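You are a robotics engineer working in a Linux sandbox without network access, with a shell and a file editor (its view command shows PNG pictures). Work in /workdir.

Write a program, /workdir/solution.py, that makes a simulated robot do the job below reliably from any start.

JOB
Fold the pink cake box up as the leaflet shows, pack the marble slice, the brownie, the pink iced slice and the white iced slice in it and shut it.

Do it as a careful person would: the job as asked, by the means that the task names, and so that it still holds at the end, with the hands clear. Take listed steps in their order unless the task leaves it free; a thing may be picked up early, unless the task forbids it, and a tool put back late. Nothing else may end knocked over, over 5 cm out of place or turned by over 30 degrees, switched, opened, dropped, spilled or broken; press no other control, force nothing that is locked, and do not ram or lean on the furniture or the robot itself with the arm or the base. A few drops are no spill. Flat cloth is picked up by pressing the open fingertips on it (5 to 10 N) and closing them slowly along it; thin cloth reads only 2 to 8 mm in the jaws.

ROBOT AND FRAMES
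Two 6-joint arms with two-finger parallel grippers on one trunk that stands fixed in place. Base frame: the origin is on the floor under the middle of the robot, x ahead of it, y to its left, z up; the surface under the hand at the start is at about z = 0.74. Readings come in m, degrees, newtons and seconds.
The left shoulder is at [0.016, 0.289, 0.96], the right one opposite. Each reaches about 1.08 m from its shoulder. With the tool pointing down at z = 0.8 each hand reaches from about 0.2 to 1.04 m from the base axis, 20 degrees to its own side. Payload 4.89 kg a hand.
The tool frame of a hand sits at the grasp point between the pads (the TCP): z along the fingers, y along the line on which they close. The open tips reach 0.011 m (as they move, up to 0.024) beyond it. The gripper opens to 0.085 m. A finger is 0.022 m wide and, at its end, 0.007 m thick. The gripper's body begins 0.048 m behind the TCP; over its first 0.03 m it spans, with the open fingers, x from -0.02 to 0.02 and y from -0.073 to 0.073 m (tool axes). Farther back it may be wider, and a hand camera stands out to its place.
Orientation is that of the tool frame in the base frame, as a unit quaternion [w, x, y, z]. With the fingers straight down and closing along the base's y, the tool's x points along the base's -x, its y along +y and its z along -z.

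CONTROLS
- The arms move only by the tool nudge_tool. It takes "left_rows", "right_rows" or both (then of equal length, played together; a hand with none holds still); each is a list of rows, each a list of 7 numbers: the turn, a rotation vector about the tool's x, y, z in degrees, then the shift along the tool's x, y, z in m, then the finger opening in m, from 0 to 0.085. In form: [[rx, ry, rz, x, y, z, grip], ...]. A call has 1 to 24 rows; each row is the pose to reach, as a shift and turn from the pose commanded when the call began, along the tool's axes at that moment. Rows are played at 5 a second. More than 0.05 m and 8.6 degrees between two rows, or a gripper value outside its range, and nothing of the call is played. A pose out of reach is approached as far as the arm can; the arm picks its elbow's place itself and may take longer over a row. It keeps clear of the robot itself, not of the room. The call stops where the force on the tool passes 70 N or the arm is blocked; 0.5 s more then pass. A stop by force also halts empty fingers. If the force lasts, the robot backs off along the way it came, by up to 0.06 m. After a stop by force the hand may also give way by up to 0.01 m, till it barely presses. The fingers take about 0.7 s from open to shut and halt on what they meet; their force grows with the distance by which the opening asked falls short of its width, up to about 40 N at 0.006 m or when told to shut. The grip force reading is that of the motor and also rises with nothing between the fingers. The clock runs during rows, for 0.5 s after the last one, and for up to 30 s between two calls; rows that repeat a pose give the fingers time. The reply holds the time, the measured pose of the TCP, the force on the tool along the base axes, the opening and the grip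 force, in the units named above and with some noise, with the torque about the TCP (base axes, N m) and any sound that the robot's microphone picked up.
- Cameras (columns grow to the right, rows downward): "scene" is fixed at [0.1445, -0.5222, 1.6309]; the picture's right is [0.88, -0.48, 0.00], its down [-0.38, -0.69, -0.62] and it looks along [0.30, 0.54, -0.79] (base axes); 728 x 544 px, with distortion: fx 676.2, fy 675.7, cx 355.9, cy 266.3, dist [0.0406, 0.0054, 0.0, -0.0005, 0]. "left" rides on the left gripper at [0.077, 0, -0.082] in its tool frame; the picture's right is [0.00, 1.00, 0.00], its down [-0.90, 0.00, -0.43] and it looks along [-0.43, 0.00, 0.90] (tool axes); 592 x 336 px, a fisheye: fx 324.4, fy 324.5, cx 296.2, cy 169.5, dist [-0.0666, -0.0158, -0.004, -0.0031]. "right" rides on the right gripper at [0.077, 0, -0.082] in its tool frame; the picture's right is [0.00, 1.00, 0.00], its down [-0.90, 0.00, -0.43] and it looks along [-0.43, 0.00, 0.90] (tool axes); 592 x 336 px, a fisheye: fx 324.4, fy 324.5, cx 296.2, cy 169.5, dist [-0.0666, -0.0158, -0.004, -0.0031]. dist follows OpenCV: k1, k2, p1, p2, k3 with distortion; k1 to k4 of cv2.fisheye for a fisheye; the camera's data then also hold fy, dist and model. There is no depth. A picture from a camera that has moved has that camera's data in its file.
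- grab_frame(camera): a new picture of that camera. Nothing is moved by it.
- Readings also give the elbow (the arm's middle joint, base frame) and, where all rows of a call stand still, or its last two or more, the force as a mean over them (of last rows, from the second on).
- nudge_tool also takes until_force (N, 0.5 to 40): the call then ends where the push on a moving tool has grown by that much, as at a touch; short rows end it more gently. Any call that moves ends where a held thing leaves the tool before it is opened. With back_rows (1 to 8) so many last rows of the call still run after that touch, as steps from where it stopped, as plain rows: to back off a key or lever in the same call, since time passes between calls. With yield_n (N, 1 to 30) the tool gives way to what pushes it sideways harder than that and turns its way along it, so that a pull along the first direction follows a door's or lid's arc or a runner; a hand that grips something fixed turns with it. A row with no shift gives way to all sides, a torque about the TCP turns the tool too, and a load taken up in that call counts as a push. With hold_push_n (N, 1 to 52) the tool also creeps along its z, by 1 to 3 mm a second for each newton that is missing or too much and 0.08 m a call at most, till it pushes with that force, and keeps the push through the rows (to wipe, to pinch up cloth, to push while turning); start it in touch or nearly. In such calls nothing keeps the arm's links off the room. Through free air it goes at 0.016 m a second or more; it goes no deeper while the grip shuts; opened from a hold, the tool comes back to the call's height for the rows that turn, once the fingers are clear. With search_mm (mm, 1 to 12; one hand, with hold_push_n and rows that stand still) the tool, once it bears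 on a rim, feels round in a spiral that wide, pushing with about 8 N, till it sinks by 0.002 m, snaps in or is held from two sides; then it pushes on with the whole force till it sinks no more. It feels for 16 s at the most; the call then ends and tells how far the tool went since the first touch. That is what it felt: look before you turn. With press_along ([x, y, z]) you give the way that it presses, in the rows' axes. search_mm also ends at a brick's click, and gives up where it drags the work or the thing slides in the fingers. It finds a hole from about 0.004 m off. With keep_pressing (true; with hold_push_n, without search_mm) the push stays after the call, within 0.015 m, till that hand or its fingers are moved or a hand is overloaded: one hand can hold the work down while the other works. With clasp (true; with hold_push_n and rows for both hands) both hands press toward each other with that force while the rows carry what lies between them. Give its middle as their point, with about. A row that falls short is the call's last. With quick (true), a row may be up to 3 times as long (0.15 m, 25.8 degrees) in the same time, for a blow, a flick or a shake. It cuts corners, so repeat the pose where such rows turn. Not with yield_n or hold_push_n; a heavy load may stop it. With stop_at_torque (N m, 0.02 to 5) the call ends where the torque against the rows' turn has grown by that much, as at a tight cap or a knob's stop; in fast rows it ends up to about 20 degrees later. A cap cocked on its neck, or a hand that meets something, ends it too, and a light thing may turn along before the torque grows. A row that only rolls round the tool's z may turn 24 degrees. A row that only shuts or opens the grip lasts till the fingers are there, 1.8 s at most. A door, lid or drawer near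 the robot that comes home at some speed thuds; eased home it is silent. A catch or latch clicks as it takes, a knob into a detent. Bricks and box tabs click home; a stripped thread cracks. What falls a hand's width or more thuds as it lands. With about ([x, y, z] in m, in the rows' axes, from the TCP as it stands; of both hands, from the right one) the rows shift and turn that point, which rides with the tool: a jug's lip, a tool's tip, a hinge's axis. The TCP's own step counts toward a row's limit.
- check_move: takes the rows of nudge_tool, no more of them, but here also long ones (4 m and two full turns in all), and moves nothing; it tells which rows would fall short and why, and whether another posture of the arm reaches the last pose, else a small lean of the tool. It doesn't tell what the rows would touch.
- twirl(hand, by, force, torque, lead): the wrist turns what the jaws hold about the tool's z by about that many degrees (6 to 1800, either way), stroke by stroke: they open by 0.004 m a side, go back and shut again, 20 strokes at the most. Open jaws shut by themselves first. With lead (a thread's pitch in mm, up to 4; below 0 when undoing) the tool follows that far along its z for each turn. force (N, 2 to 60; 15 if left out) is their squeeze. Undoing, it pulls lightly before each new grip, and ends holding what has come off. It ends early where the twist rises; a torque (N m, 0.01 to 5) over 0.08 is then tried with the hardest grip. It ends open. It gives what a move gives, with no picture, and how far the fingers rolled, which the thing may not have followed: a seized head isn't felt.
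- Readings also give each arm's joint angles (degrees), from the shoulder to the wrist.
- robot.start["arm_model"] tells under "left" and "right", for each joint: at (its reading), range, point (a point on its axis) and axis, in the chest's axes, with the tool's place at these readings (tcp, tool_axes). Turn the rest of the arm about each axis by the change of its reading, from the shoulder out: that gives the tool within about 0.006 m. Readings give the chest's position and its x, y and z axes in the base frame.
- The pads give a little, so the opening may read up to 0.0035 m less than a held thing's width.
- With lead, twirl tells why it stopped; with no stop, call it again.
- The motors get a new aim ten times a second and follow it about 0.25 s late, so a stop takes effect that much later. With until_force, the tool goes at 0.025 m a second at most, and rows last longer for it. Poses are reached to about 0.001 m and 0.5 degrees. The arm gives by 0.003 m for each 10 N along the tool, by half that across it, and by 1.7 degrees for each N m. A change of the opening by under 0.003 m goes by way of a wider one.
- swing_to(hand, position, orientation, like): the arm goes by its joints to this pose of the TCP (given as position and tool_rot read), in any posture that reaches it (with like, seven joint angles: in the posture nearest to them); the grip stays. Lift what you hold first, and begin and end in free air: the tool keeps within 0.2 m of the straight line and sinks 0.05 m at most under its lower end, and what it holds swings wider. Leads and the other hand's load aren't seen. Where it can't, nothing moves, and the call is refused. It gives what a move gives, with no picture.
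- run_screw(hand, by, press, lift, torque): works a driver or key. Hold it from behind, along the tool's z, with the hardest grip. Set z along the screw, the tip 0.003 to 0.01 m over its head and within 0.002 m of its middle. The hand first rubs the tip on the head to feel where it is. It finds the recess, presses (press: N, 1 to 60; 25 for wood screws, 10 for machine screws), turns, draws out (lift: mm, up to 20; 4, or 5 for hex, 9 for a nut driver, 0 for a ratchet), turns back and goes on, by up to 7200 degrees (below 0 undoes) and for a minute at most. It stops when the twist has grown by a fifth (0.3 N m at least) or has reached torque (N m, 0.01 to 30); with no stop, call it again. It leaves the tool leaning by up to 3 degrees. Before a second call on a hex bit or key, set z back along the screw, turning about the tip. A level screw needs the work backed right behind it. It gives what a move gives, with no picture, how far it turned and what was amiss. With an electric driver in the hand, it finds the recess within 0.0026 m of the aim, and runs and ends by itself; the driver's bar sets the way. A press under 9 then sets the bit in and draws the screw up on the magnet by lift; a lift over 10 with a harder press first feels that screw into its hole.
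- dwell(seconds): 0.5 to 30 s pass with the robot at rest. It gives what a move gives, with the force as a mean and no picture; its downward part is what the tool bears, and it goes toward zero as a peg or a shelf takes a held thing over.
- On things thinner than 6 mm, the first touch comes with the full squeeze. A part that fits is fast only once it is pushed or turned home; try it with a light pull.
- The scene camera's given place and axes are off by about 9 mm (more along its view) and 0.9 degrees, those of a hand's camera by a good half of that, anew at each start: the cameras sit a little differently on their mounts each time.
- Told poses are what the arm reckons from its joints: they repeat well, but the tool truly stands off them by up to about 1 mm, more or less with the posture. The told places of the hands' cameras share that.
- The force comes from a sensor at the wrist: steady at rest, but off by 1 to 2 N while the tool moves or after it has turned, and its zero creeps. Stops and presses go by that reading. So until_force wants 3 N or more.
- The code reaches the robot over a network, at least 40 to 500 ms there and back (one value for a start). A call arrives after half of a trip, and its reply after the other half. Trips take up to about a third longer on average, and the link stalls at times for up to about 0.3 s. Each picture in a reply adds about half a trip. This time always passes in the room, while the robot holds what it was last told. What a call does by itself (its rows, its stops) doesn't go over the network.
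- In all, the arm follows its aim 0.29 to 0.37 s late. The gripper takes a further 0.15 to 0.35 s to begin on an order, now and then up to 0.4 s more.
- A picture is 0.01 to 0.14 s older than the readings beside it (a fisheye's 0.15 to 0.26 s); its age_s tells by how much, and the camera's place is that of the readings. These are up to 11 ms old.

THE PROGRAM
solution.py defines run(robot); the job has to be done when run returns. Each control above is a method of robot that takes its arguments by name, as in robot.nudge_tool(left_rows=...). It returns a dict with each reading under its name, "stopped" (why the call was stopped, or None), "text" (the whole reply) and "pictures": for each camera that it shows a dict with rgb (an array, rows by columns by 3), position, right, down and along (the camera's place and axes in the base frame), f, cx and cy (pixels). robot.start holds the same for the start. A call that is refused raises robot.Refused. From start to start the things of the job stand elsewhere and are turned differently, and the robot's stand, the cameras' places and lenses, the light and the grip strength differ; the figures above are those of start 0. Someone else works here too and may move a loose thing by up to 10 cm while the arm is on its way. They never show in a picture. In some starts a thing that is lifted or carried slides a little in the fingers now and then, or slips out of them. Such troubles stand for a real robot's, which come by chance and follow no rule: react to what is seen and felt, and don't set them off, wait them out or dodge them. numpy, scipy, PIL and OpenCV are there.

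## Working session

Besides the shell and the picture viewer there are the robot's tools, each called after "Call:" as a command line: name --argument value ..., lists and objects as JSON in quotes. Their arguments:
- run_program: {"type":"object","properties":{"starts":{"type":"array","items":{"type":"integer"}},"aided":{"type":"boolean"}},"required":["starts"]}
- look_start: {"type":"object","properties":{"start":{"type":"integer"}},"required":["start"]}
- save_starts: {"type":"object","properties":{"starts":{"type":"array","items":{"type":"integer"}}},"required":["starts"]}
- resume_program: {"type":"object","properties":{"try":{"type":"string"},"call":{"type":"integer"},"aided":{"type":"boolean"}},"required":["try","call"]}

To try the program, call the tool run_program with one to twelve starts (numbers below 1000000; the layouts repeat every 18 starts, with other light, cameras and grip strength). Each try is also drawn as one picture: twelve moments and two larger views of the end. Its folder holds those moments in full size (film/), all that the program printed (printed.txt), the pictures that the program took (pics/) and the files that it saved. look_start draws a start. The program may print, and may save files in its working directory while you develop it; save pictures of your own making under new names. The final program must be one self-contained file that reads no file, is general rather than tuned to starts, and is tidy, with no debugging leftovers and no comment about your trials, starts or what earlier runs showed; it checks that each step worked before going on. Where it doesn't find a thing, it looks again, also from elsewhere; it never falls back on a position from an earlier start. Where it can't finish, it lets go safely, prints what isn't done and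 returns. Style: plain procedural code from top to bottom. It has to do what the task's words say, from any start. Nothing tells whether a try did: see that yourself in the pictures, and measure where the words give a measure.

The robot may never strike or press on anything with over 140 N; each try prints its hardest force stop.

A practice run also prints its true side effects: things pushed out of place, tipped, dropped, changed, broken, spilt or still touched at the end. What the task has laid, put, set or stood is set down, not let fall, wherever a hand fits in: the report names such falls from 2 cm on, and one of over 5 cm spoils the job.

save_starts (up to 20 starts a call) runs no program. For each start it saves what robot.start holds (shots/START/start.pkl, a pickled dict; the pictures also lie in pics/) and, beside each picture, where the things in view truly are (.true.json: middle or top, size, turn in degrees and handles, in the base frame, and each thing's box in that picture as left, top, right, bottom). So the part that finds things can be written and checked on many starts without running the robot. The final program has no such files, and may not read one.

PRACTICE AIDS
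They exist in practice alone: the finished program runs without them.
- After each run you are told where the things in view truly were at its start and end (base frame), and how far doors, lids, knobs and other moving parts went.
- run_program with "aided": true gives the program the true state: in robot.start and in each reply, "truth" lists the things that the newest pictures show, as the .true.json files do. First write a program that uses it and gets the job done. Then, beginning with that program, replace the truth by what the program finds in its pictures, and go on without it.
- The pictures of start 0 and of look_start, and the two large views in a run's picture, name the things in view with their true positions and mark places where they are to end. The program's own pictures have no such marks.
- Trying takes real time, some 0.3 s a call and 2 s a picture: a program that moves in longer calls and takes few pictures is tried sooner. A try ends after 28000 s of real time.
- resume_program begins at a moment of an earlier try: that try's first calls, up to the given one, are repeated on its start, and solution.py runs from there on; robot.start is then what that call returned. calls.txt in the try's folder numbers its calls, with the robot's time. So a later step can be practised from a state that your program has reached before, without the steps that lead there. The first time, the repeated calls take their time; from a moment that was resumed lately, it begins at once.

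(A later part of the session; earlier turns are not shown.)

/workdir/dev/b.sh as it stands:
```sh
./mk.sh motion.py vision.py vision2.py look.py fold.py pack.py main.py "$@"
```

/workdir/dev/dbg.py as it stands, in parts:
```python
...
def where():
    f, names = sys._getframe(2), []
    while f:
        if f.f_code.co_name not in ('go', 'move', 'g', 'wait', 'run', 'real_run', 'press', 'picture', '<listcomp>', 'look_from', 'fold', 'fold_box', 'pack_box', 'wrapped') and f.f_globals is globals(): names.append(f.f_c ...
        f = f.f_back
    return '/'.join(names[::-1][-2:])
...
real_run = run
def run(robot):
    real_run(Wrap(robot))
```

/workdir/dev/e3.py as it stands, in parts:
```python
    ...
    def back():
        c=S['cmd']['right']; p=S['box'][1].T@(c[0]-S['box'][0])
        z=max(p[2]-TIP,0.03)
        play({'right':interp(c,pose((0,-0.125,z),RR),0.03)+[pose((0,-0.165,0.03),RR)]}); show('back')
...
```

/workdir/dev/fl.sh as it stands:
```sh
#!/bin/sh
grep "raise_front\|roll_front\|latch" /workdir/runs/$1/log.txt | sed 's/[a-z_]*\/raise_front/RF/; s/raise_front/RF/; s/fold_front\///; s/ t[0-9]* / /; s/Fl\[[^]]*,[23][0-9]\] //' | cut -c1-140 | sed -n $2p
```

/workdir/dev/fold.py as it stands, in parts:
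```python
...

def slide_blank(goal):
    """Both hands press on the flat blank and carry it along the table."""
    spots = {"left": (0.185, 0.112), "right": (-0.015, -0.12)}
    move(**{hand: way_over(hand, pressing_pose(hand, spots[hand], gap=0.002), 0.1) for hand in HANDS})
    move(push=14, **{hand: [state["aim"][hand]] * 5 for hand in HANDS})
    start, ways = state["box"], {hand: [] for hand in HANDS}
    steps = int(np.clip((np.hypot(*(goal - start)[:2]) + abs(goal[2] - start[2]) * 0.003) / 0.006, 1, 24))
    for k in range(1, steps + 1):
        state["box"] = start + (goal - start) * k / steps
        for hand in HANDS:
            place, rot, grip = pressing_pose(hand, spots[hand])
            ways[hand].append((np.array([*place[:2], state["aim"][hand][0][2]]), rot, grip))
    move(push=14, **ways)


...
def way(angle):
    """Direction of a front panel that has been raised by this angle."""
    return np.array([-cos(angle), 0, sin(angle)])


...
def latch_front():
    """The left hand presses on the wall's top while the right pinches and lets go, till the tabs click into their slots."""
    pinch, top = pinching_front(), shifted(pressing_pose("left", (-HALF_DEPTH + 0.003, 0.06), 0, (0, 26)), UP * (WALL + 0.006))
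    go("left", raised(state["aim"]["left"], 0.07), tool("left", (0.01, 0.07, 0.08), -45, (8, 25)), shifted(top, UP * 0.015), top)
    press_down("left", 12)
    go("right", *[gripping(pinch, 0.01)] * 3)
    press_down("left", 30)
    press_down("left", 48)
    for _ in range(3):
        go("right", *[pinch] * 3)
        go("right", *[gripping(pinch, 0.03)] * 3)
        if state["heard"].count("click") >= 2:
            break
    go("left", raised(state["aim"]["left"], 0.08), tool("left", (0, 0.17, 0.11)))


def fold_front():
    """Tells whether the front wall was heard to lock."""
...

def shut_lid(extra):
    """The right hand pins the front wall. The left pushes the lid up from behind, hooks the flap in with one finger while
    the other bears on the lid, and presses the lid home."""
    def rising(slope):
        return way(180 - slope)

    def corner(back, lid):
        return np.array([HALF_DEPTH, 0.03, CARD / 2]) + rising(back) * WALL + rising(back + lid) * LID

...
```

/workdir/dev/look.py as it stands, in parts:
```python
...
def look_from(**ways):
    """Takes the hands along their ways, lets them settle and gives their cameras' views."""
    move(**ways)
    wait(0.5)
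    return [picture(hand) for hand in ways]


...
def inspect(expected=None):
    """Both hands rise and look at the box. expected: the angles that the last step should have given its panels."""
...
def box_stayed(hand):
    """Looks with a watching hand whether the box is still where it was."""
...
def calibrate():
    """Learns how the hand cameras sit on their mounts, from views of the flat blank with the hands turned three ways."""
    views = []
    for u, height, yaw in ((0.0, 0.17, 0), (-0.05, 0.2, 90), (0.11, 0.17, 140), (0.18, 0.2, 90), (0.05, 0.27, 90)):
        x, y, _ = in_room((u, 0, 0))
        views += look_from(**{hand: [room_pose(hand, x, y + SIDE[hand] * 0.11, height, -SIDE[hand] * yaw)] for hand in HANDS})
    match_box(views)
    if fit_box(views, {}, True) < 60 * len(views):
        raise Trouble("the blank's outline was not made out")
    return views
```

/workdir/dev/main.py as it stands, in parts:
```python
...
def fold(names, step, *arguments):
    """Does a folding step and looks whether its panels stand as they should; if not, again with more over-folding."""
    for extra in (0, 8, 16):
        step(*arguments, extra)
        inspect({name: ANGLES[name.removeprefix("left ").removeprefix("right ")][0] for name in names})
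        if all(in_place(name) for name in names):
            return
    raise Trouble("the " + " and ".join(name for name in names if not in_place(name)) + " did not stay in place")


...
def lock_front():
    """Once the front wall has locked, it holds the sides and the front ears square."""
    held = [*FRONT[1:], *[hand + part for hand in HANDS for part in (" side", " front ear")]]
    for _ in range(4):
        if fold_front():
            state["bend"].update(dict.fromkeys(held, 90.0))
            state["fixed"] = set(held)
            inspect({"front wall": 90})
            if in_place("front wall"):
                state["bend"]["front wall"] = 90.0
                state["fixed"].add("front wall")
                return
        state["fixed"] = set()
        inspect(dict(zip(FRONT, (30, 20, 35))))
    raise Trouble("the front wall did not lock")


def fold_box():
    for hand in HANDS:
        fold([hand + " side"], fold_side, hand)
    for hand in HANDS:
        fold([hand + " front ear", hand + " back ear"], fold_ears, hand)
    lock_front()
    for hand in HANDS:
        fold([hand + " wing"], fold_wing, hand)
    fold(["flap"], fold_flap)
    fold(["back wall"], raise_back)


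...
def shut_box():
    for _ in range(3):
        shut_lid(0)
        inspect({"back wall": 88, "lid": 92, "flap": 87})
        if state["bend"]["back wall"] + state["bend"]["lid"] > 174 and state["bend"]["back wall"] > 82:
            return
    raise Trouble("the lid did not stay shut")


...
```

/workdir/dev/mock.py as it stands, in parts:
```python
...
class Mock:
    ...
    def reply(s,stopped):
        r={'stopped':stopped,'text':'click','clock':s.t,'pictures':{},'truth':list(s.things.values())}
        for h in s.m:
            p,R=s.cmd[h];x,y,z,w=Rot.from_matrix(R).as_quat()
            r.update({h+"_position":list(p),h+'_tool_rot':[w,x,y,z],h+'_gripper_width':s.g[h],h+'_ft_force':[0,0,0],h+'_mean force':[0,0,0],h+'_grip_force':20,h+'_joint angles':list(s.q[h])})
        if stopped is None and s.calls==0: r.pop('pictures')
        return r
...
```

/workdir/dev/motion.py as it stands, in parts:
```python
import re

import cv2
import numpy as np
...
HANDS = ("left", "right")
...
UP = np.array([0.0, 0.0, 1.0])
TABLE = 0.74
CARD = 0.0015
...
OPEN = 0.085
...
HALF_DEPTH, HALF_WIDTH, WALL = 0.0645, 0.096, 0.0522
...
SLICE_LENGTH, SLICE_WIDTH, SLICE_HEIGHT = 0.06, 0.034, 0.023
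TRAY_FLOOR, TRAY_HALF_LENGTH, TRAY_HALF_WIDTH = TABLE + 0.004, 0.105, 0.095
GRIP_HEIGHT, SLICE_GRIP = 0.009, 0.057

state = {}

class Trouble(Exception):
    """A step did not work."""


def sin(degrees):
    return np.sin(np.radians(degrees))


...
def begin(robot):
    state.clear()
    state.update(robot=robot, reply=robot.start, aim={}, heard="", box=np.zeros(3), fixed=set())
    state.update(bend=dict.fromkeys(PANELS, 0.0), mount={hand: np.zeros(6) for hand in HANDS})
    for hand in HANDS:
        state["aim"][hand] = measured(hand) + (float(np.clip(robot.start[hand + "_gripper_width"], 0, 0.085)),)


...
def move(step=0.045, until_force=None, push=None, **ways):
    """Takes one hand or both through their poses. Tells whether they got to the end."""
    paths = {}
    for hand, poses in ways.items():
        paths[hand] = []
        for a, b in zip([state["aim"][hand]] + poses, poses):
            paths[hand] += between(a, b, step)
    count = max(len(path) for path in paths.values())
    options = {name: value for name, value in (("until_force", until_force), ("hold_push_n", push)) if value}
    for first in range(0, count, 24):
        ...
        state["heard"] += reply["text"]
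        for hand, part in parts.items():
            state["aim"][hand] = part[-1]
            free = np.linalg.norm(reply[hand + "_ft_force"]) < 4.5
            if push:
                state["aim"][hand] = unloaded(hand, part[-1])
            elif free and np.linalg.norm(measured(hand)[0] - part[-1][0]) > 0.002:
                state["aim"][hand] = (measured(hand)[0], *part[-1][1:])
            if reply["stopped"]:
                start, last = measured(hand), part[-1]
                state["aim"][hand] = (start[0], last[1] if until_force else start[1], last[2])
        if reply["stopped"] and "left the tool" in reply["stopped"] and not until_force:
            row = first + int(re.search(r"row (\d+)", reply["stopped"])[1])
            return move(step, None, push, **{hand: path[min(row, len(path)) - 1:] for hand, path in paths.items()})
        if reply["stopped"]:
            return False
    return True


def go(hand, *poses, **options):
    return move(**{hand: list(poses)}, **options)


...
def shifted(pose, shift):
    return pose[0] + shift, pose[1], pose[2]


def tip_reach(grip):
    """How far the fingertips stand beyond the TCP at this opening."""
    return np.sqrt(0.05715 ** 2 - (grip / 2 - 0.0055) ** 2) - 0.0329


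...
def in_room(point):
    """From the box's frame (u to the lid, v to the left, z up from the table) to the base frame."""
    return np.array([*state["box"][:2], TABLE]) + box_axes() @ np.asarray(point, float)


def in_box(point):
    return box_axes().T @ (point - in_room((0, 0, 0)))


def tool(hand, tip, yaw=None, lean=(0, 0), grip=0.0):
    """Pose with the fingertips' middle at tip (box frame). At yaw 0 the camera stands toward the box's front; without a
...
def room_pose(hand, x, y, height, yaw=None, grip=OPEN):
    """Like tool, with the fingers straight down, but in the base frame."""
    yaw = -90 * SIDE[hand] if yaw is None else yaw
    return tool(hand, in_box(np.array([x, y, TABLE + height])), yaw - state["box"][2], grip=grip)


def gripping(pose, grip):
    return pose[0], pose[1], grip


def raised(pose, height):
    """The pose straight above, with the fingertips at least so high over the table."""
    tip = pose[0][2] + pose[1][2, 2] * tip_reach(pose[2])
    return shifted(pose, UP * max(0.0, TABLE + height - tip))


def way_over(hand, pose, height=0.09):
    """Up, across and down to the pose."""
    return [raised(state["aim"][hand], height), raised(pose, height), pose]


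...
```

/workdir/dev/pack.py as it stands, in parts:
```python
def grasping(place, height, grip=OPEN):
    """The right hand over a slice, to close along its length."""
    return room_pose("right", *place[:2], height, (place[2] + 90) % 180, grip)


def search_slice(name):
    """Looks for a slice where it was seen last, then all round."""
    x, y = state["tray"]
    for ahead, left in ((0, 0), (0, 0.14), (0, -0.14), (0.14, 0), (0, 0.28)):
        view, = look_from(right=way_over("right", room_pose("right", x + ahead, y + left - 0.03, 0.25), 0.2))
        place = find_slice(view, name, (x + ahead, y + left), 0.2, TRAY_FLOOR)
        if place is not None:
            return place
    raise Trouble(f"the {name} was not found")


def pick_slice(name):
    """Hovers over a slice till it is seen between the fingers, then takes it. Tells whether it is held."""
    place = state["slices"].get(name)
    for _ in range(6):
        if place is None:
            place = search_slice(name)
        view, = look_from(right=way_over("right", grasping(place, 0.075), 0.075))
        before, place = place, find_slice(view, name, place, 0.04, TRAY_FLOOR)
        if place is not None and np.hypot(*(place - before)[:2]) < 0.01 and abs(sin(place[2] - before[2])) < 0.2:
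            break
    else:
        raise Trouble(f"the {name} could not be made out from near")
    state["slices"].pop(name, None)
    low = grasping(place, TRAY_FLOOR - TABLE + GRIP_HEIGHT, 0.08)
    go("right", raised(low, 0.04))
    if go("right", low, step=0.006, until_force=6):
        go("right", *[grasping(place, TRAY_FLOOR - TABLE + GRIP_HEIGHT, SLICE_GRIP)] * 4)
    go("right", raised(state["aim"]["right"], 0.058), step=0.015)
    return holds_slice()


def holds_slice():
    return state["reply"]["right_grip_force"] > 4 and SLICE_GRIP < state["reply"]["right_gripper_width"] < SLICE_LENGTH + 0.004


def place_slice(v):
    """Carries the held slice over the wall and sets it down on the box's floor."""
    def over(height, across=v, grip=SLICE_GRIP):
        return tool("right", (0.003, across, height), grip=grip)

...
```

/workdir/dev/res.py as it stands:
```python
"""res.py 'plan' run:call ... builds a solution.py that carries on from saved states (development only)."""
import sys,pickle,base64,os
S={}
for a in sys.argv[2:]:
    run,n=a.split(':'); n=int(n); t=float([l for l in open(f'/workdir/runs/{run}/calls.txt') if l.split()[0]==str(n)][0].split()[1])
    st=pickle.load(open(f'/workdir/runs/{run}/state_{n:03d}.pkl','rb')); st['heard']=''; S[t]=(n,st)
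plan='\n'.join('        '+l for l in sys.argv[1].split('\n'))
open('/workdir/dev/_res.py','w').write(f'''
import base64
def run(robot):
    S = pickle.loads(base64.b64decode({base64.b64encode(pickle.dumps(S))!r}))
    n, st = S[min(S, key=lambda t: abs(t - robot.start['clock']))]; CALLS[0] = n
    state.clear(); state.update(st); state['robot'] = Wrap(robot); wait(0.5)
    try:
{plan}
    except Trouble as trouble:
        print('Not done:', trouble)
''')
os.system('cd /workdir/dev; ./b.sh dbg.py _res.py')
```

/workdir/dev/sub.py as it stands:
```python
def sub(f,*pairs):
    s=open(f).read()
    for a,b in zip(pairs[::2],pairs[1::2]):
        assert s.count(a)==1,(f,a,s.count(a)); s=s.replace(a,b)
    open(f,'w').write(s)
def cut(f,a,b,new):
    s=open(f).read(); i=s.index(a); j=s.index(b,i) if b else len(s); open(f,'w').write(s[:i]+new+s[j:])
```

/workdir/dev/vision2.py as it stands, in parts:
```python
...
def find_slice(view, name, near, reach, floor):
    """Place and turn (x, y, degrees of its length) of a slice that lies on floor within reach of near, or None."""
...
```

```bash
cd /workdir/dev; sed -n 26,54p mock.py; sed -n 74,95p mock.py
```

```text
def capsules(m,q,g):
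    P,R,pts,axs=fk(m,q);T=lambda x,y,z:P+R@[x,y,z];C={}
    tip=0.024-0.013*(g/0.085)**2.5
    for s in (1,-1):
        for x in (0.005,-0.005):
            C['finger%d%g'%(s,x)]=(T(x,s*(g/2+0.006),tip-0.008),T(x,s*(g/2+0.006),tip-0.04),0.0075)
            C['link%d%g'%(s,x)]=(T(1.5*x,s*(0.018+g/2),tip-0.052),T(1.5*x,s*(0.053+g/8),tip-0.094),0.012)
    C['body']=(T(0,0,-0.11),T(0,0,-0.27),0.041)
    C['palm']=(T(0,-0.015,-0.075),T(0,0.015,-0.075),0.026)
    C['cam']=(T(0.08,0,-0.10),T(0.045,0,-0.115),0.024)
    C['knob']=(T(-0.043,0,-0.095),T(-0.043,0,-0.118),0.018)
    w2=P-R[:,2]*0.242; d=(pts[5]-w2)/np.linalg.norm(pts[5]-w2)
    C['w2']=(w2,pts[5]+d*0.025,0.043)
    l=(pts[5]-pts[4])/np.linalg.norm(pts[5]-pts[4])
    C['w1']=(pts[5],pts[4]-l*0.02,0.043)
    C['fore']=(pts[3],pts[4],0.047)
    C['elbow']=(pts[3],pts[3]+l*0.15,0.062)
    C['upper']=(pts[1],pts[3]+l*0.131,0.057)
    C['shoulder']=(pts[0],pts[1]+l*0.02,0.062)
    C['base']=(pts[0]+[0,0,-0.16],pts[0]+[0,0,0.02],0.072)
    return C
def spheres(C):
    c=[];r=[];n=[]
    for k,(a,b,rad) in C.items():
        N=int(np.linalg.norm(b-a)/(rad*0.6))+2
        for t in np.linspace(0,1,N): c.append(a+(b-a)*t);r.append(rad);n.append(k)
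    return np.array(c),np.array(r),n
class Mock:
    class Refused(Exception): pass
    def check(s):
        A=spheres(capsules(s.m['left'],s.q['left'],s.g['left']));B=spheres(capsules(s.m['right'],s.q['right'],s.g['right']))
        D=np.linalg.norm(A[0][:,None]-B[0][None],axis=2)-A[1][:,None]-B[1][None]
        i,j=np.unravel_index(D.argmin(),D.shape);s.rec('arms',D[i,j]*1000,A[2][i]+'/'+B[2][j])
        for h,X in (('left',A),('right',B)):
            far=np.array([n in('base','shoulder','upper') for n in X[2]]);near=np.array([n not in('base','shoulder','upper','elbow','fore') for n in X[2]])
            D=np.linalg.norm(X[0][far][:,None]-X[0][near][None],axis=2)-X[1][far][:,None]-X[1][near][None]
            s.rec('self',D.min()*1000,h)
            nf=np.array([not n.startswith(('finger','base')) for n in X[2]])
            z=(X[0][:,2]-X[1]-0.74)[nf];s.rec('table',z.min()*1000,h+np.array(X[2])[nf][z.argmin()])
            D=np.linalg.norm(np.maximum(X[0][near][:,[0,2]]-[0.16,0.80],0),axis=1)-X[1][near];s.rec('stand',D.min()*1000,h)
            rg=np.array(s.m[h]['range'])[IDX];q=s.q[h][IDX];mg=np.minimum(q-rg[:,0],rg[:,1]-q);s.rec('joint',mg.min(),h+str(IDX[mg.argmin()]+1))
            s.rec('sing',min(abs(q[4]),180-abs(q[4])),h)
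            if 'box leaflet' in s.things:
                t=s.things['box leaflet'];a=np.radians(t['yaw']+90);d=X[0]-[t['centre'][0],t['centre'][1],0.74]
                u=d[:,0]*np.cos(a)+d[:,1]*np.sin(a);v=-d[:,0]*np.sin(a)+d[:,1]*np.cos(a)
                e=np.array([0.193,0.265]);k=np.clip(((u+0.0965)*e[0]+d[:,2]*e[1])/(e@e),0,1)
                D=np.sqrt((u+0.0965-k*e[0])**2+(d[:,2]-k*e[1])**2+np.maximum(np.abs(v)-0.21,0)**2)-X[1];s.rec('leaflet',D.min()*1000,h+X[2][D.argmin()])
            if s.obst is not None:
                O=s.obst()
                if len(O):
                    D=(np.linalg.norm(X[0][nf][:,None]-O[None],axis=2)-X[1][nf][:,None]).min(1);s.rec('box',D.min()*1000,h+np.array(X[2])[nf][D.argmin()])
```

```bash
cd /workdir/dev; sed -i 's/(-HALF_DEPTH + 0.003, 0.06), 0, (0, 26))/(-HALF_DEPTH + 0.003, 0.078), 0, (0, 32))/; s/tool("left", (0.01, 0.07, 0.08), -45, (8, 25))/tool("left", (0.01, 0.085, 0.08), -45, (8, 30))/' fold.py; ./b.sh dbg.py; python3 mockrun.py 0 2 5 7 9 10 | cut -c1-600; python3 res.py 'lock_front()' 040_start2:106 040_start5:113 040_start10:106
```

```text
0 t=514 calls=230 [0.47 0.14 0.  ] [fold_front/latch_front: arms 12 (link-10.005/knob)] [latch_front/press_down: arms 12 (link-10.005/knob)] 
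2 t=514 calls=230 [0.518 0.14  0.   ] [fold_front/latch_front: arms 12 (link-10.005/knob)] [latch_front/press_down: arms 12 (link-10.005/knob)] 
5 t=510 calls=230 [0.43  0.183 0.   ] [fold_front/latch_front: arms 12 (link-10.005/knob)] [latch_front/press_down: arms 12 (link-10.005/knob)] 
7 t=515 calls=230 [0.538 0.14  0.   ] [fold_front/latch_front: arms 12 (link-10.005/knob)] [latch_front/press_down: arms 12 (link-10.005/knob)] 
9 t=515 calls=230 [0.536 0.23  0.   ] [fold_front/latch_front: arms 12 (link-10.005/knob)] [latch_front/press_down: arms 12 (link-10.005/knob)] 
10 t=515 calls=230 [0.53  0.212 0.   ] [fold_front/latch_front: arms 12 (link-10.005/knob)] [latch_front/press_down: arms 12 (link-10.005/knob)] 
```

Call:
resume_program --try "040_start2" --call 106 --aided true

```text
start 2: the program ran to its end; ended at 253 s after 39 calls; force stops 0; side effects: none; picture: runs/046_start2/film.png
truly, at the start (base frame, m): pink cake box middle [0.513, 0.165, 0.741], turned -90.0 degrees; marble slice middle [0.541, -0.116, 0.755], turned -173.0 degrees; pink cake box inside top [0.514, 0.165, 0.742], turned -90.0 degrees; brownie middle [0.458, -0.126, 0.755], turned -173.0 degrees; pink iced slice middle [0.469, -0.225, 0.755], turned -173.0 degrees; white iced slice middle [0.553, -0.216, 0.755], turned -173.0 degrees; pink cake box back wall middle [0.604, 0.165, 0.741], turned to -0.0 degrees (shut 90.0, open 0.0); pink cake box right side middle [0.512, 0.043, 0.741], turned to -0.0 degrees (shut 90.0, open 0.0); pink cake box right back ear middle [0.602, 0.043, 0.741], turned to 0.0 degrees (shut 90.0, open 0.0); pink cake box front wall middle [0.422, 0.166, 0.741], turned to -0.0 degrees (shut 90.0, open 0.0); pink cake box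 lid middle [0.691, 0.165, 0.741], turned to 0.0 degrees (shut 90.0, open 0.0); pink cake box right front ear middle [0.421, 0.044, 0.741], turned to -0.0 degrees (shut 90.0, open 0.0); pink cake box wall top middle [0.394, 0.166, 0.741], turned to -0.0 degrees (shut 90.0, open 0.0); pink cake box left side middle [0.514, 0.288, 0.741], turned to -0.0 degrees (shut 90.0, open 0.0); pink cake box left back ear middle [0.604, 0.287, 0.741], turned to 0.0 degrees (shut 90.0, open 0.0); pink cake box right lid wing middle [0.693, 0.052, 0.741], turned to 0.0 degrees (shut 90.0, open 0.0)
truly, at the end (base frame, m): pink cake box middle [0.524, 0.147, 0.741], turned -91.0 degrees; marble slice middle [0.541, -0.116, 0.755], turned -173.0 degrees; pink cake box inside top [0.525, 0.147, 0.742], turned -91.0 degrees; brownie middle [0.458, -0.126, 0.755], turned -173.0 degrees; pink iced slice middle [0.469, -0.225, 0.755], turned -173.0 degrees; white iced slice middle [0.553, -0.216, 0.755], turned -173.0 degrees; pink cake box left back ear middle [0.587, 0.215, 0.767], turned to 88.9 degrees (shut 90.0, open 0.0); pink cake box right back ear middle [0.585, 0.078, 0.767], turned to 89.7 degrees (shut 90.0, open 0.0); pink cake box left side middle [0.525, 0.244, 0.767], turned to 89.2 degrees (shut 90.0, open 0.0); pink cake box right side middle [0.523, 0.051, 0.767], turned to 89.2 degrees (shut 90.0, open 0.0); pink cake box wall top middle [0.461, 0.148, 0.793], turned to 88.4 degrees (shut 90.0, open 0.0); pink cake box left front ear middle [0.462, 0.215, 0.767], turned to 89.6 degrees (shut 90.0, open 0.0); pink cake box inner wall middle [0.464, 0.148, 0.768], turned to 90.8 degrees (shut 90.0, open 0.0); pink cake box front wall middle [0.459, 0.148, 0.767],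 turned to 89.5 degrees (shut 90.0, open 0.0); pink cake box back wall middle [0.615, 0.146, 0.741], turned to -0.3 degrees (shut 90.0, open 0.0); pink cake box right lid wing middle [0.704, 0.033, 0.741], turned to 0.1 degrees (shut 90.0, open 0.0)
truly, parts that move: pink cake box back wall turns from 90 (shut) to 0 (open) degrees: -0 at the start, -0.6 to 0.3 on the way, -0.3 at the end; pink cake box right side turns from 90 (shut) to 0 (open) degrees: -0 at the start, -0 to 89.2 on the way, 89.2 at the end; pink cake box right back ear turns from 90 (shut) to 0 (open) degrees: 0 at the start, 0 to 89.8 on the way, 89.7 at the end; pink cake box front wall turns from 90 (shut) to 0 (open) degrees: -0 at the start, -0.1 to 90.6 on the way, 89.5 at the end; pink cake box lid turns from 90 (shut) to 0 (open) degrees: 0 at the start, -0.2 to 0 on the way, -0.2 at the end; pink cake box right front ear turns from 90 (shut) to 0 (open) degrees: -0 at the start, -0 to 96.4 on the way, 89.6 at the end; pink cake box wall top turns from 90 (shut) to 0 (open) degrees: -0 at the start, -0 to 89.6 on the way, 88.4 at the end; pink cake box left side turns from 90 (shut) to 0 (open) degrees: -0 at the start, -0 to 89.2 on the way, 89.2 at the end
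```

Call:
resume_program --try "040_start10" --call 106 --aided true

```text
start 10: the program ran to its end; ended at 293 s after 38 calls; force stops 0; side effects: none; picture: runs/047_start10/film.png
truly, at the start (base frame, m): pink cake box middle [0.462, 0.215, 0.741], turned -75.0 degrees; marble slice middle [0.491, -0.175, 0.755], turned 20.0 degrees; pink cake box inside top [0.463, 0.216, 0.742], turned -75.0 degrees; brownie middle [0.57, -0.147, 0.755], turned 20.0 degrees; pink iced slice middle [0.537, -0.053, 0.755], turned 20.0 degrees; white iced slice middle [0.458, -0.081, 0.755], turned 20.0 degrees; pink cake box lid middle [0.634, 0.263, 0.741], turned to -0.0 degrees (shut 90.0, open 0.0); pink cake box lid flap middle [0.714, 0.285, 0.741], turned to -0.0 degrees (shut 90.0, open 0.0); pink cake box right lid wing middle [0.667, 0.156, 0.741], turned to 0.0 degrees (shut 90.0, open 0.0); pink cake box back wall middle [0.55, 0.24, 0.741], turned to -0.0 degrees (shut 90.0, open 0.0); pink cake box left lid wing middle [0.607, 0.372, 0.741], turned to 0.0 degrees (shut 90.0, open 0.0); pink cake box right back ear middle [0.581, 0.122, 0.741], turned to 0.0 degrees (shut 90.0, open 0.0); cake finger tray middle [0.514, -0.114, 0.745], turned 20.0 degrees; pink cake box left back ear middle [0.517, 0.357, 0.741], turned to 0.0 degrees (shut 90.0, open 0.0); pink cake box right side middle [0.495, 0.098, 0.741], turned to -0.0 degrees (shut 90.0, open 0.0); box leaflet middle [0.96, 0.156, 0.873], turned -91.0 degrees
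truly, at the end (base frame, m): pink cake box middle [0.53, 0.213, 0.741], turned -89.0 degrees; marble slice middle [0.491, -0.175, 0.755], turned 20.0 degrees; pink cake box inside top [0.531, 0.213, 0.742], turned -89.0 degrees; brownie middle [0.57, -0.147, 0.755], turned 20.0 degrees; pink iced slice middle [0.537, -0.053, 0.755], turned 20.0 degrees; white iced slice middle [0.458, -0.081, 0.755], turned 20.0 degrees; pink cake box right back ear middle [0.593, 0.145, 0.767], turned to 89.2 degrees (shut 90.0, open 0.0); pink cake box left back ear middle [0.591, 0.283, 0.767], turned to 89.9 degrees (shut 90.0, open 0.0); pink cake box left side middle [0.528, 0.309, 0.767], turned to 89.2 degrees (shut 90.0, open 0.0); pink cake box right side middle [0.531, 0.117, 0.767], turned to 89.2 degrees (shut 90.0, open 0.0); pink cake box wall top middle [0.467, 0.212, 0.793], turned to 87.9 degrees (shut 90.0, open 0.0); pink cake box inner wall middle [0.47, 0.212, 0.768], turned to 91.3 degrees (shut 90.0, open 0.0); pink cake box front wall middle [0.465, 0.212, 0.767], turned to 89.5 degrees (shut 90.0, open 0.0); pink cake box back wall middle [0.62, 0.214, 0.741], turned to 0.0 degrees (shut 90.0, open 0.0); pink cake box right lid wing middle [0.712, 0.104, 0.741], turned to 0.1 degrees (shut 90.0, open 0.0); pink cake box left lid wing middle [0.709, 0.328, 0.741], turned to 0.2 degrees (shut 90.0, open 0.0)
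truly, parts that move: pink cake box lid turns from 90 (shut) to 0 (open) degrees: -0 at the start, -0.2 to -0 on the way, -0.2 at the end; pink cake box lid flap turns from 90 (shut) to 0 (open) degrees: -0 at the start, -0 to 0.2 on the way, 0.2 at the end; pink cake box right lid wing turns from 90 (shut) to 0 (open) degrees: 0 at the start, 0 to 0.1 on the way, 0.1 at the end; pink cake box back wall turns from 90 (shut) to 0 (open) degrees: -0 at the start, -0.4 to 0.2 on the way, 0 at the end; pink cake box left lid wing turns from 90 (shut) to 0 (open) degrees: 0 at the start, -0.1 to 0.2 on the way, 0.2 at the end; pink cake box right back ear turns from 90 (shut) to 0 (open) degrees: 0 at the start, -10.5 to 155.5 on the way, 89.2 at the end; pink cake box left back ear turns from 90 (shut) to 0 (open) degrees: 0 at the start, -7.8 to 156.8 on the way, 89.9 at the end; pink cake box right side turns from 90 (shut) to 0 (open) degrees: -0 at the start, -0.1 to 142.9 on the way, 89.2 at the end
```

```bash
cd /workdir/dev; ./fl.sh 046_start2 8,30; echo; ./fl.sh 047_start10 8,30; tail -2 ../runs/047_start10/log.txt | cut -c1-300
```

```text
120 RF R[-132.8,-28.3,49.5] g49.6 | fw=8 iw=67 wt=15
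121 RF R[-139.5,-27.9,24.7] g49.6 | fw=4 iw=58 wt=10
122 RF R[-116.6,-27.7,57.4] g49.6 | fw=35 iw=55 wt=11
123 RF R[-112.0,0.0,61.9] g49.6 | fw=53 iw=62 lfe=82 ls=81 rfe=82 rs=82 wt=12
124 roll_front R[-84.6,0.0,59.8] g49.9 | fw=74 iw=70 lfe=86 ls=80 rfe=86 rs=80 wt=14
125 roll_front R[-73.5,0.1,56.9] g46.4 Fr[1,0,3] | box=[0,0,1]/0/t0 fw=82 iw=74 lfe=88 rfe=88
126 roll_front R[-63.3,0.1,51.3] g41.2 Fr[1,-1,6] | box=[0,1,1]/0/t0 fw=89 iw=84 lfe=96 ls=83 rfe=96 rs=83
127 roll_front R[-57.5,0.2,45.7] g37.7 Fr[4,-1,3] | box=[0,0,1]/0/t0 fw=87 iw=100 lfe=89 ls=84 rfe=89 rs=84 wt=11
128 roll_front R[-52.4,-0.1,37.0] g33.1 | fw=90 iw=112 lfe=90 ls=85 rfe=90 rs=85 wt=12
129 roll_front R[-50.9,0.3,31.2] g29.6 Fr[1,-1,3] | iw=118 ls=86 rs=86 wt=16
130 roll_front R[-54.0,0.5,24.9] g22.9/4N Fr[2,0,3] | iw=121 ls=87 rs=87 wt=28
131 roll_front STOP(row 2 : the held thing left the tool; the commande) R[-60.0,0.5,20.2] g10.7 | iw=124 ls=88 rs=88 wt=47
132 roll_front R[-58.0,0.2,20.7] g14.8 | wt=40
133 roll_front R[-62.0,-0.0,19.0] g6.1/31N Fr[1,0,3] | fw=91 iw=127 wt=53
134 latch_front L[-61.5,78.4,58.6] g0.0 Fr[0,-1,4] | box=[1,0,1]/0/t0 bw=-1 iw=126 wt=54
135 latch_front/press_down L[-60.8,78.3,56.8] g0.0 Fl[-2,-3,11] Fr[1,-1,5] | bw=-0 iw=125
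136 latch_front Fl[0,-1,11] R[-61.2,0.2,17.3] g9.9 | bw=0 fw=90 iw=114 wt=62
137 latch_front/press_down L[-59.9,78.1,55.4] g0.0 | fw=91 iw=104 ls=89 rs=89 wt=73
138 latch_front/press_down L[-59.9,78.1,55.2] g0.0 Fl[-8,-3,48] Fr[3,0,-1] |
139 latch_front Fl[-6,-3,45] R[-62.1,-0.3,17.6] g6.4/31N Fr[4,1,0] | box=[0,0,1]/-1/t0 bw=-0 fw=90 iw=96 wt=84
140 latch_front Fl[-3,-4,47] R[-62.8,-0.3,19.2] g30.4 <heard: click,click> | bw=0 fw=91 iw=91 wt=90
141 latch_front L[-2.3,172.5,104.7] g0.0 | bw=-0 fw=90 wt=88

120 RF R[-132.7,-28.1,50.0] g50.4 | fw=9 iw=66 wt=15
121 RF R[-139.3,-28.7,25.1] g50.8 Fr[-3,0,0] | fw=5 iw=57 wt=11
122 RF R[-116.6,-28.3,57.7] g50.4 Fr[-3,-1,0] | fw=36 iw=55
123 RF R[-111.5,0.4,63.0] g50.4 | fw=56 iw=59 lfe=82 ls=82 rfe=83 rs=82 wt=12
124 roll_front R[-84.6,0.5,60.5] g50.8 | fw=76 iw=67 lfe=87 ls=80 rfe=87 rs=81 wt=14
125 roll_front R[-73.5,0.5,56.2] g46.0 Fr[-1,0,4] | fw=83 iw=74 lfe=92 rfe=88 wt=15
126 roll_front R[-63.0,0.1,52.4] g41.2 Fr[1,1,3] | fw=87 iw=85 lfe=89 ls=83 rfe=89 rs=83 wt=13
127 roll_front R[-58.3,0.3,46.1] g37.5 Fr[3,0,3] | fw=88 iw=101 ls=84 rs=84 wt=11
128 roll_front R[-54.0,0.0,37.5] g33.1 | fw=90 iw=114 lfe=90 ls=85 rfe=90 rs=85 wt=13
129 roll_front R[-50.5,0.7,33.0] g30.4 | iw=118
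130 roll_front R[-53.6,0.8,27.5] g23.7/5N Fr[-2,-1,6] | iw=121 ls=86 rs=86 wt=24
131 roll_front R[-57.9,0.8,21.7] g14.7 Fr[-2,1,3] | iw=125 ls=88 rs=88 wt=38
132 roll_front R[-62.1,0.2,17.6] g6.0/26N | fw=91 iw=126 wt=53
133 latch_front L[-61.4,78.3,60.4] g0.0 Fl[4,5,2] Fr[-1,1,3] | box=[1,-2,1]/-1/t0 bw=-0 iw=125 wt=54
134 latch_front/press_down L[-61.1,78.2,57.3] g0.0 Fl[3,4,12] | wt=55
135 latch_front Fl[3,4,12] R[-61.2,0.2,16.5] g10.3 | bw=0 fw=90 iw=119 wt=57
136 latch_front/press_down L[-60.4,78.4,55.6] g0.0 | fw=91 iw=104 ls=89 rs=89 wt=73
137 latch_front/press_down L[-60.3,78.4,55.6] g0.0 Fl[-1,1,47] |
138 latch_front Fl[-1,2,47] R[-61.8,-0.2,16.7] g6.4/25N | box=[0,-2,1]/-1/t0 bw=-0 fw=90 iw=96 wt=85
139 latch_front Fl[0,2,46] R[-62.2,-0.2,18.2] g30.4 <heard: click,click> | box=[1,-2,1]/-1/t0 bw=0 fw=91 iw=91 wt=89
140 latch_front L[-0.8,172.5,107.9] g0.0 | fw=90 wt=88
   MATCH 2 True [627,626] [0.5285,0.2145,0.905] true at [1.5,-1.5] fw=90(90) wt=90(88) iw=90(91) ls=90(89) lfe=90(90) lbe=99(90) rs=90(89) rfe=90(90) rbe=110(89)
   SAVED 144
```

```bash
cd /workdir; ls; ls *.png dev/*.png 2>/dev/null | head -30; find . -iname "*leaf*" | head
```

```text
dev
pics
runs
shots
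solution.py
start0
w
./w/leaf.png
```

View /workdir/w/leaf.png

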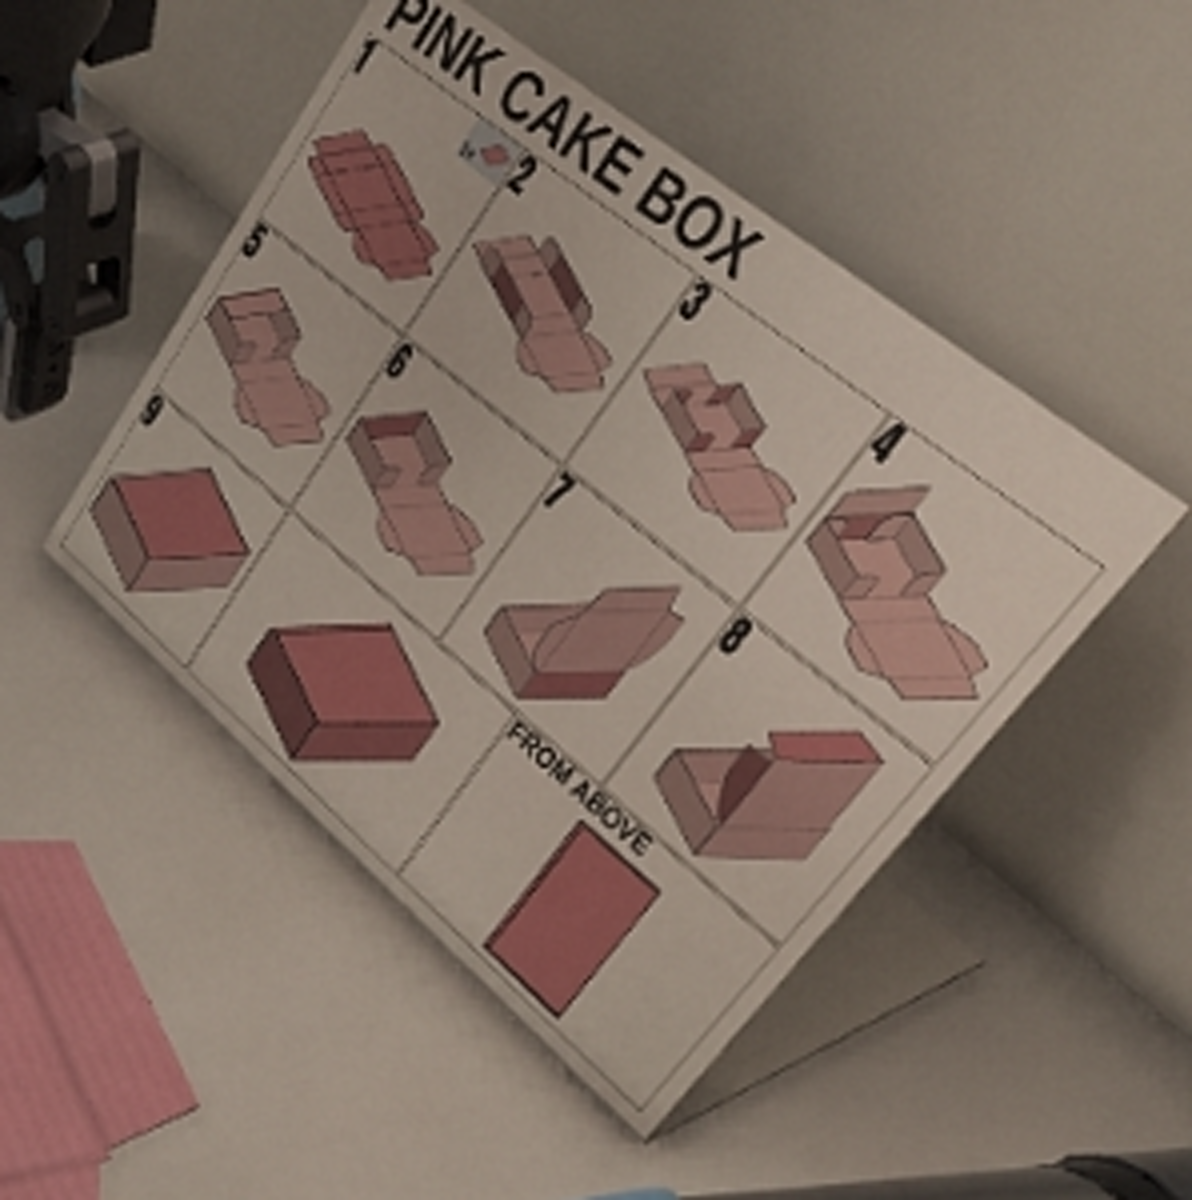

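```bash
cd /workdir/dev; mkdir -p old/v47; cp *.py old/v47/; python3 - <<'E'
from sub import *
sub('motion.py','''class Trouble(Exception):
    """A step did not work."""
''','''class Trouble(Exception):
    """A step did not work."""


class Blocked(Trouble):
    """A hand met something in its way."""
''',
'''        if reply["stopped"] and "left the tool" in reply["stopped"] and not until_force:
            row = first + int(re.search(r"row (\\d+)", reply["stopped"])[1])
            return move(step, None, push, **{hand: path[min(row, len(path)) - 1:] for hand, path in paths.items()})
        if reply["stopped"]:
            return False
    return True
''','''        if reply["stopped"]:
            if until_force:
                return False
            if "left the tool" not in reply["stopped"]:
                raise Blocked(reply["stopped"])
            row = first + int(re.search(r"row (\\d+)", reply["stopped"])[1])
            return move(step, None, push, **{hand: path[min(row, len(path)) - 1:] for hand, path in paths.items()})
    return True
''',
'"""Takes one hand or both through their poses. Tells whether they got to the end."""','"""Takes one hand or both through their poses. With until_force, tells whether they got to the end without a touch."""',
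'GRIP_HEIGHT, SLICE_GRIP = 0.009, 0.057','GRIP_HEIGHT, SLICE_GRIP = 0.007, 0.057')
cut('pack.py','def search_slice',None,'''def search_slice(name):
    """Looks for a slice over the tray and the box, then round the tray."""
    tray, box = state["tray"], state["box"][:2]
    for x, y in (tray, box, (tray + box) / 2, tray - (0, 0.12), tray + (0.12, 0), tray - (0.1, 0)):
        view, = look_from(right=way_over("right", room_pose("right", x, y - 0.02, 0.22), 0.22))
        place = find_slice(view, name, (x, y), 0.14, TRAY_FLOOR)
        if place is not None:
            return place
    raise Trouble(f"the {name} was not found")


def hover_over(name):
    """Follows a slice until it is seen between the fingers. Gives its place."""
    place = state["slices"].pop(name, None)
    for _ in range(6):
        if place is None:
            place = search_slice(name)
        view, = look_from(right=way_over("right", grasping(place, 0.075), 0.075))
        before, place = place, find_slice(view, name, place, 0.04, TRAY_FLOOR)
        if place is not None and np.hypot(*(place - before)[:2]) < 0.01 and abs(sin(place[2] - before[2])) < 0.2:
            return place
    raise Trouble(f"the {name} could not be made out from near")


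def holds_slice():
    return state["reply"]["right_grip_force"] > 4 and SLICE_GRIP < state["reply"]["right_gripper_width"] < SLICE_LENGTH + 0.004


def pick_slice(place):
    """Takes the slice at this place and lifts it. Tells whether it is held."""
    height = TRAY_FLOOR - TABLE + GRIP_HEIGHT
    low = grasping(place, height, 0.08)
    go("right", raised(low, 0.06 if over_box(place, 0.05) else 0.04))
    if go("right", low, step=0.006, until_force=6):
        go("right", *[grasping(place, height, SLICE_GRIP)] * 4)
    go("right", raised(state["aim"]["right"], 0.083 if over_box(place, 0.05) else 0.058), step=0.015)
    return holds_slice()


def set_down(pose):
    """Lowers the held slice toward the pose till it touches, and lets go."""
    go("right", pose, step=0.003, until_force=4)
    go("right", *[gripping(state["aim"]["right"], SLICE_LENGTH + 0.005)] * 3)


def place_slice(v):
    """Carries the held slice over the wall and sets it down on the box's floor."""
    def over(height, across=v):
        return tool("right", (0.003, across, height), grip=SLICE_GRIP)

    if not over_box(state["aim"]["right"][0], 0.05):
        go("right", over(0.058, -0.15), over(0.083, -0.135))
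    for _ in range(3):
        go("right", over(0.083), step=0.03)
        if box_stayed("left"):
            break
    if holds_slice():
        go("right", over(CARD + GRIP_HEIGHT + 0.04), step=0.02)
        set_down(over(CARD + GRIP_HEIGHT - 0.004))
    go("right", raised(state["aim"]["right"], 0.09), step=0.02)


def over_box(place, margin):
    return (np.abs(in_box(np.array([*place[:2], 0]))[:2]) < np.add((HALF_DEPTH, HALF_WIDTH), margin)).all()


def lies_in_box(name, v):
    """Looks whether the slice lies in its place on the box's floor."""
    view, = look_from(right=way_over("right", tool("right", (0.003, v + 0.03, 0.12), grip=OPEN)))
    place = find_slice(view, name, in_room((0.003, v, 0)), 0.03, TABLE + CARD)
    return place is not None and over_box(place, -0.02) and np.hypot(*(place - in_room((0.003, v, 0)))[:2]) < 0.015


def pack(name, v):
    for _ in range(5):
        place = hover_over(name)
        if attempt(pick_slice, place):
            attempt(place_slice, v)
            if lies_in_box(name, v):
                return
        elif over_box(place, -0.02):
            return
        else:
            state["slices"][name] = place
    raise Trouble(f"the {name} is not in the box")


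def let_go():
    """Sets down a slice that is still held, opens the fingers and draws both hands back."""
    if holds_slice():
        set_down(shifted(state["aim"]["right"], -UP * (state["aim"]["right"][0][2] - TABLE - tip_reach(SLICE_GRIP))))
    for hand in HANDS:
        place, rot, grip = state["aim"][hand]
        opened = (place - rot[:, 2] * 0.003, rot, max(grip, 0.02))
        go(hand, *[opened] * 3, shifted(opened, -rot[:, 2] * 0.06))


def attempt(step, *arguments):
    """Gives what the step gives, or None if a hand was blocked on the way."""
    try:
        return step(*arguments)
    except Blocked:
        let_go()
''')
sub('main.py','        step(*arguments, extra)\n','        attempt(step, *arguments, extra)\n','        slide_blank(goal)\n','        attempt(slide_blank, goal)\n',
'if fold_front():','if attempt(fold_front):','        shut_lid(0)\n','        attempt(shut_lid)\n')
sub('fold.py','def shut_lid(extra):','def shut_lid():')
sub('look.py','with the hands turned three ways','from several sides')
cut('main.py','def run(robot)',None,'''def run(robot):
    begin(robot)
    steps = [("find the box and the slices", find_things), ("make room for the box", make_room), ("fold the box", fold_box),
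             ("pack the slices", pack_box), ("shut the box", shut_box)]
    try:
        while steps:
            steps[0][1]()
            steps.pop(0)
    except (Trouble, robot.Refused) as trouble:
        print(f"Stopped: {trouble}. Not done: {', '.join(words for words, _ in steps)}.")
        with suppress(Trouble, robot.Refused):
            let_go()
            move(**{hand: [raised(state["aim"][hand], 0.2)] for hand in HANDS})
''')
sub('main.py','''def fold_box():
''','''def fold_box():
    inspect()
''')
sub('motion.py','import re\n','import re\nfrom contextlib import suppress\n')
E
sed -i "s/'fold', 'fold_box'/'fold', 'attempt', 'fold_box'/" dbg.py
./b.sh dbg.py; python3 mockrun.py 0 5 9 | cut -c1-600
```

```text
0 t=516 calls=230 [0.47 0.14 0.  ] [fold_front/latch_front: arms 12 (link-10.005/knob)] [latch_front/press_down: arms 12 (link-10.005/knob)] 
5 t=512 calls=230 [0.43  0.183 0.   ] [fold_front/latch_front: arms 12 (link-10.005/knob)] [latch_front/press_down: arms 12 (link-10.005/knob)] 
9 t=517 calls=230 [0.536 0.23  0.   ] [fold_front/latch_front: arms 12 (link-10.005/knob)] [latch_front/press_down: arms 12 (link-10.005/knob)] 
```

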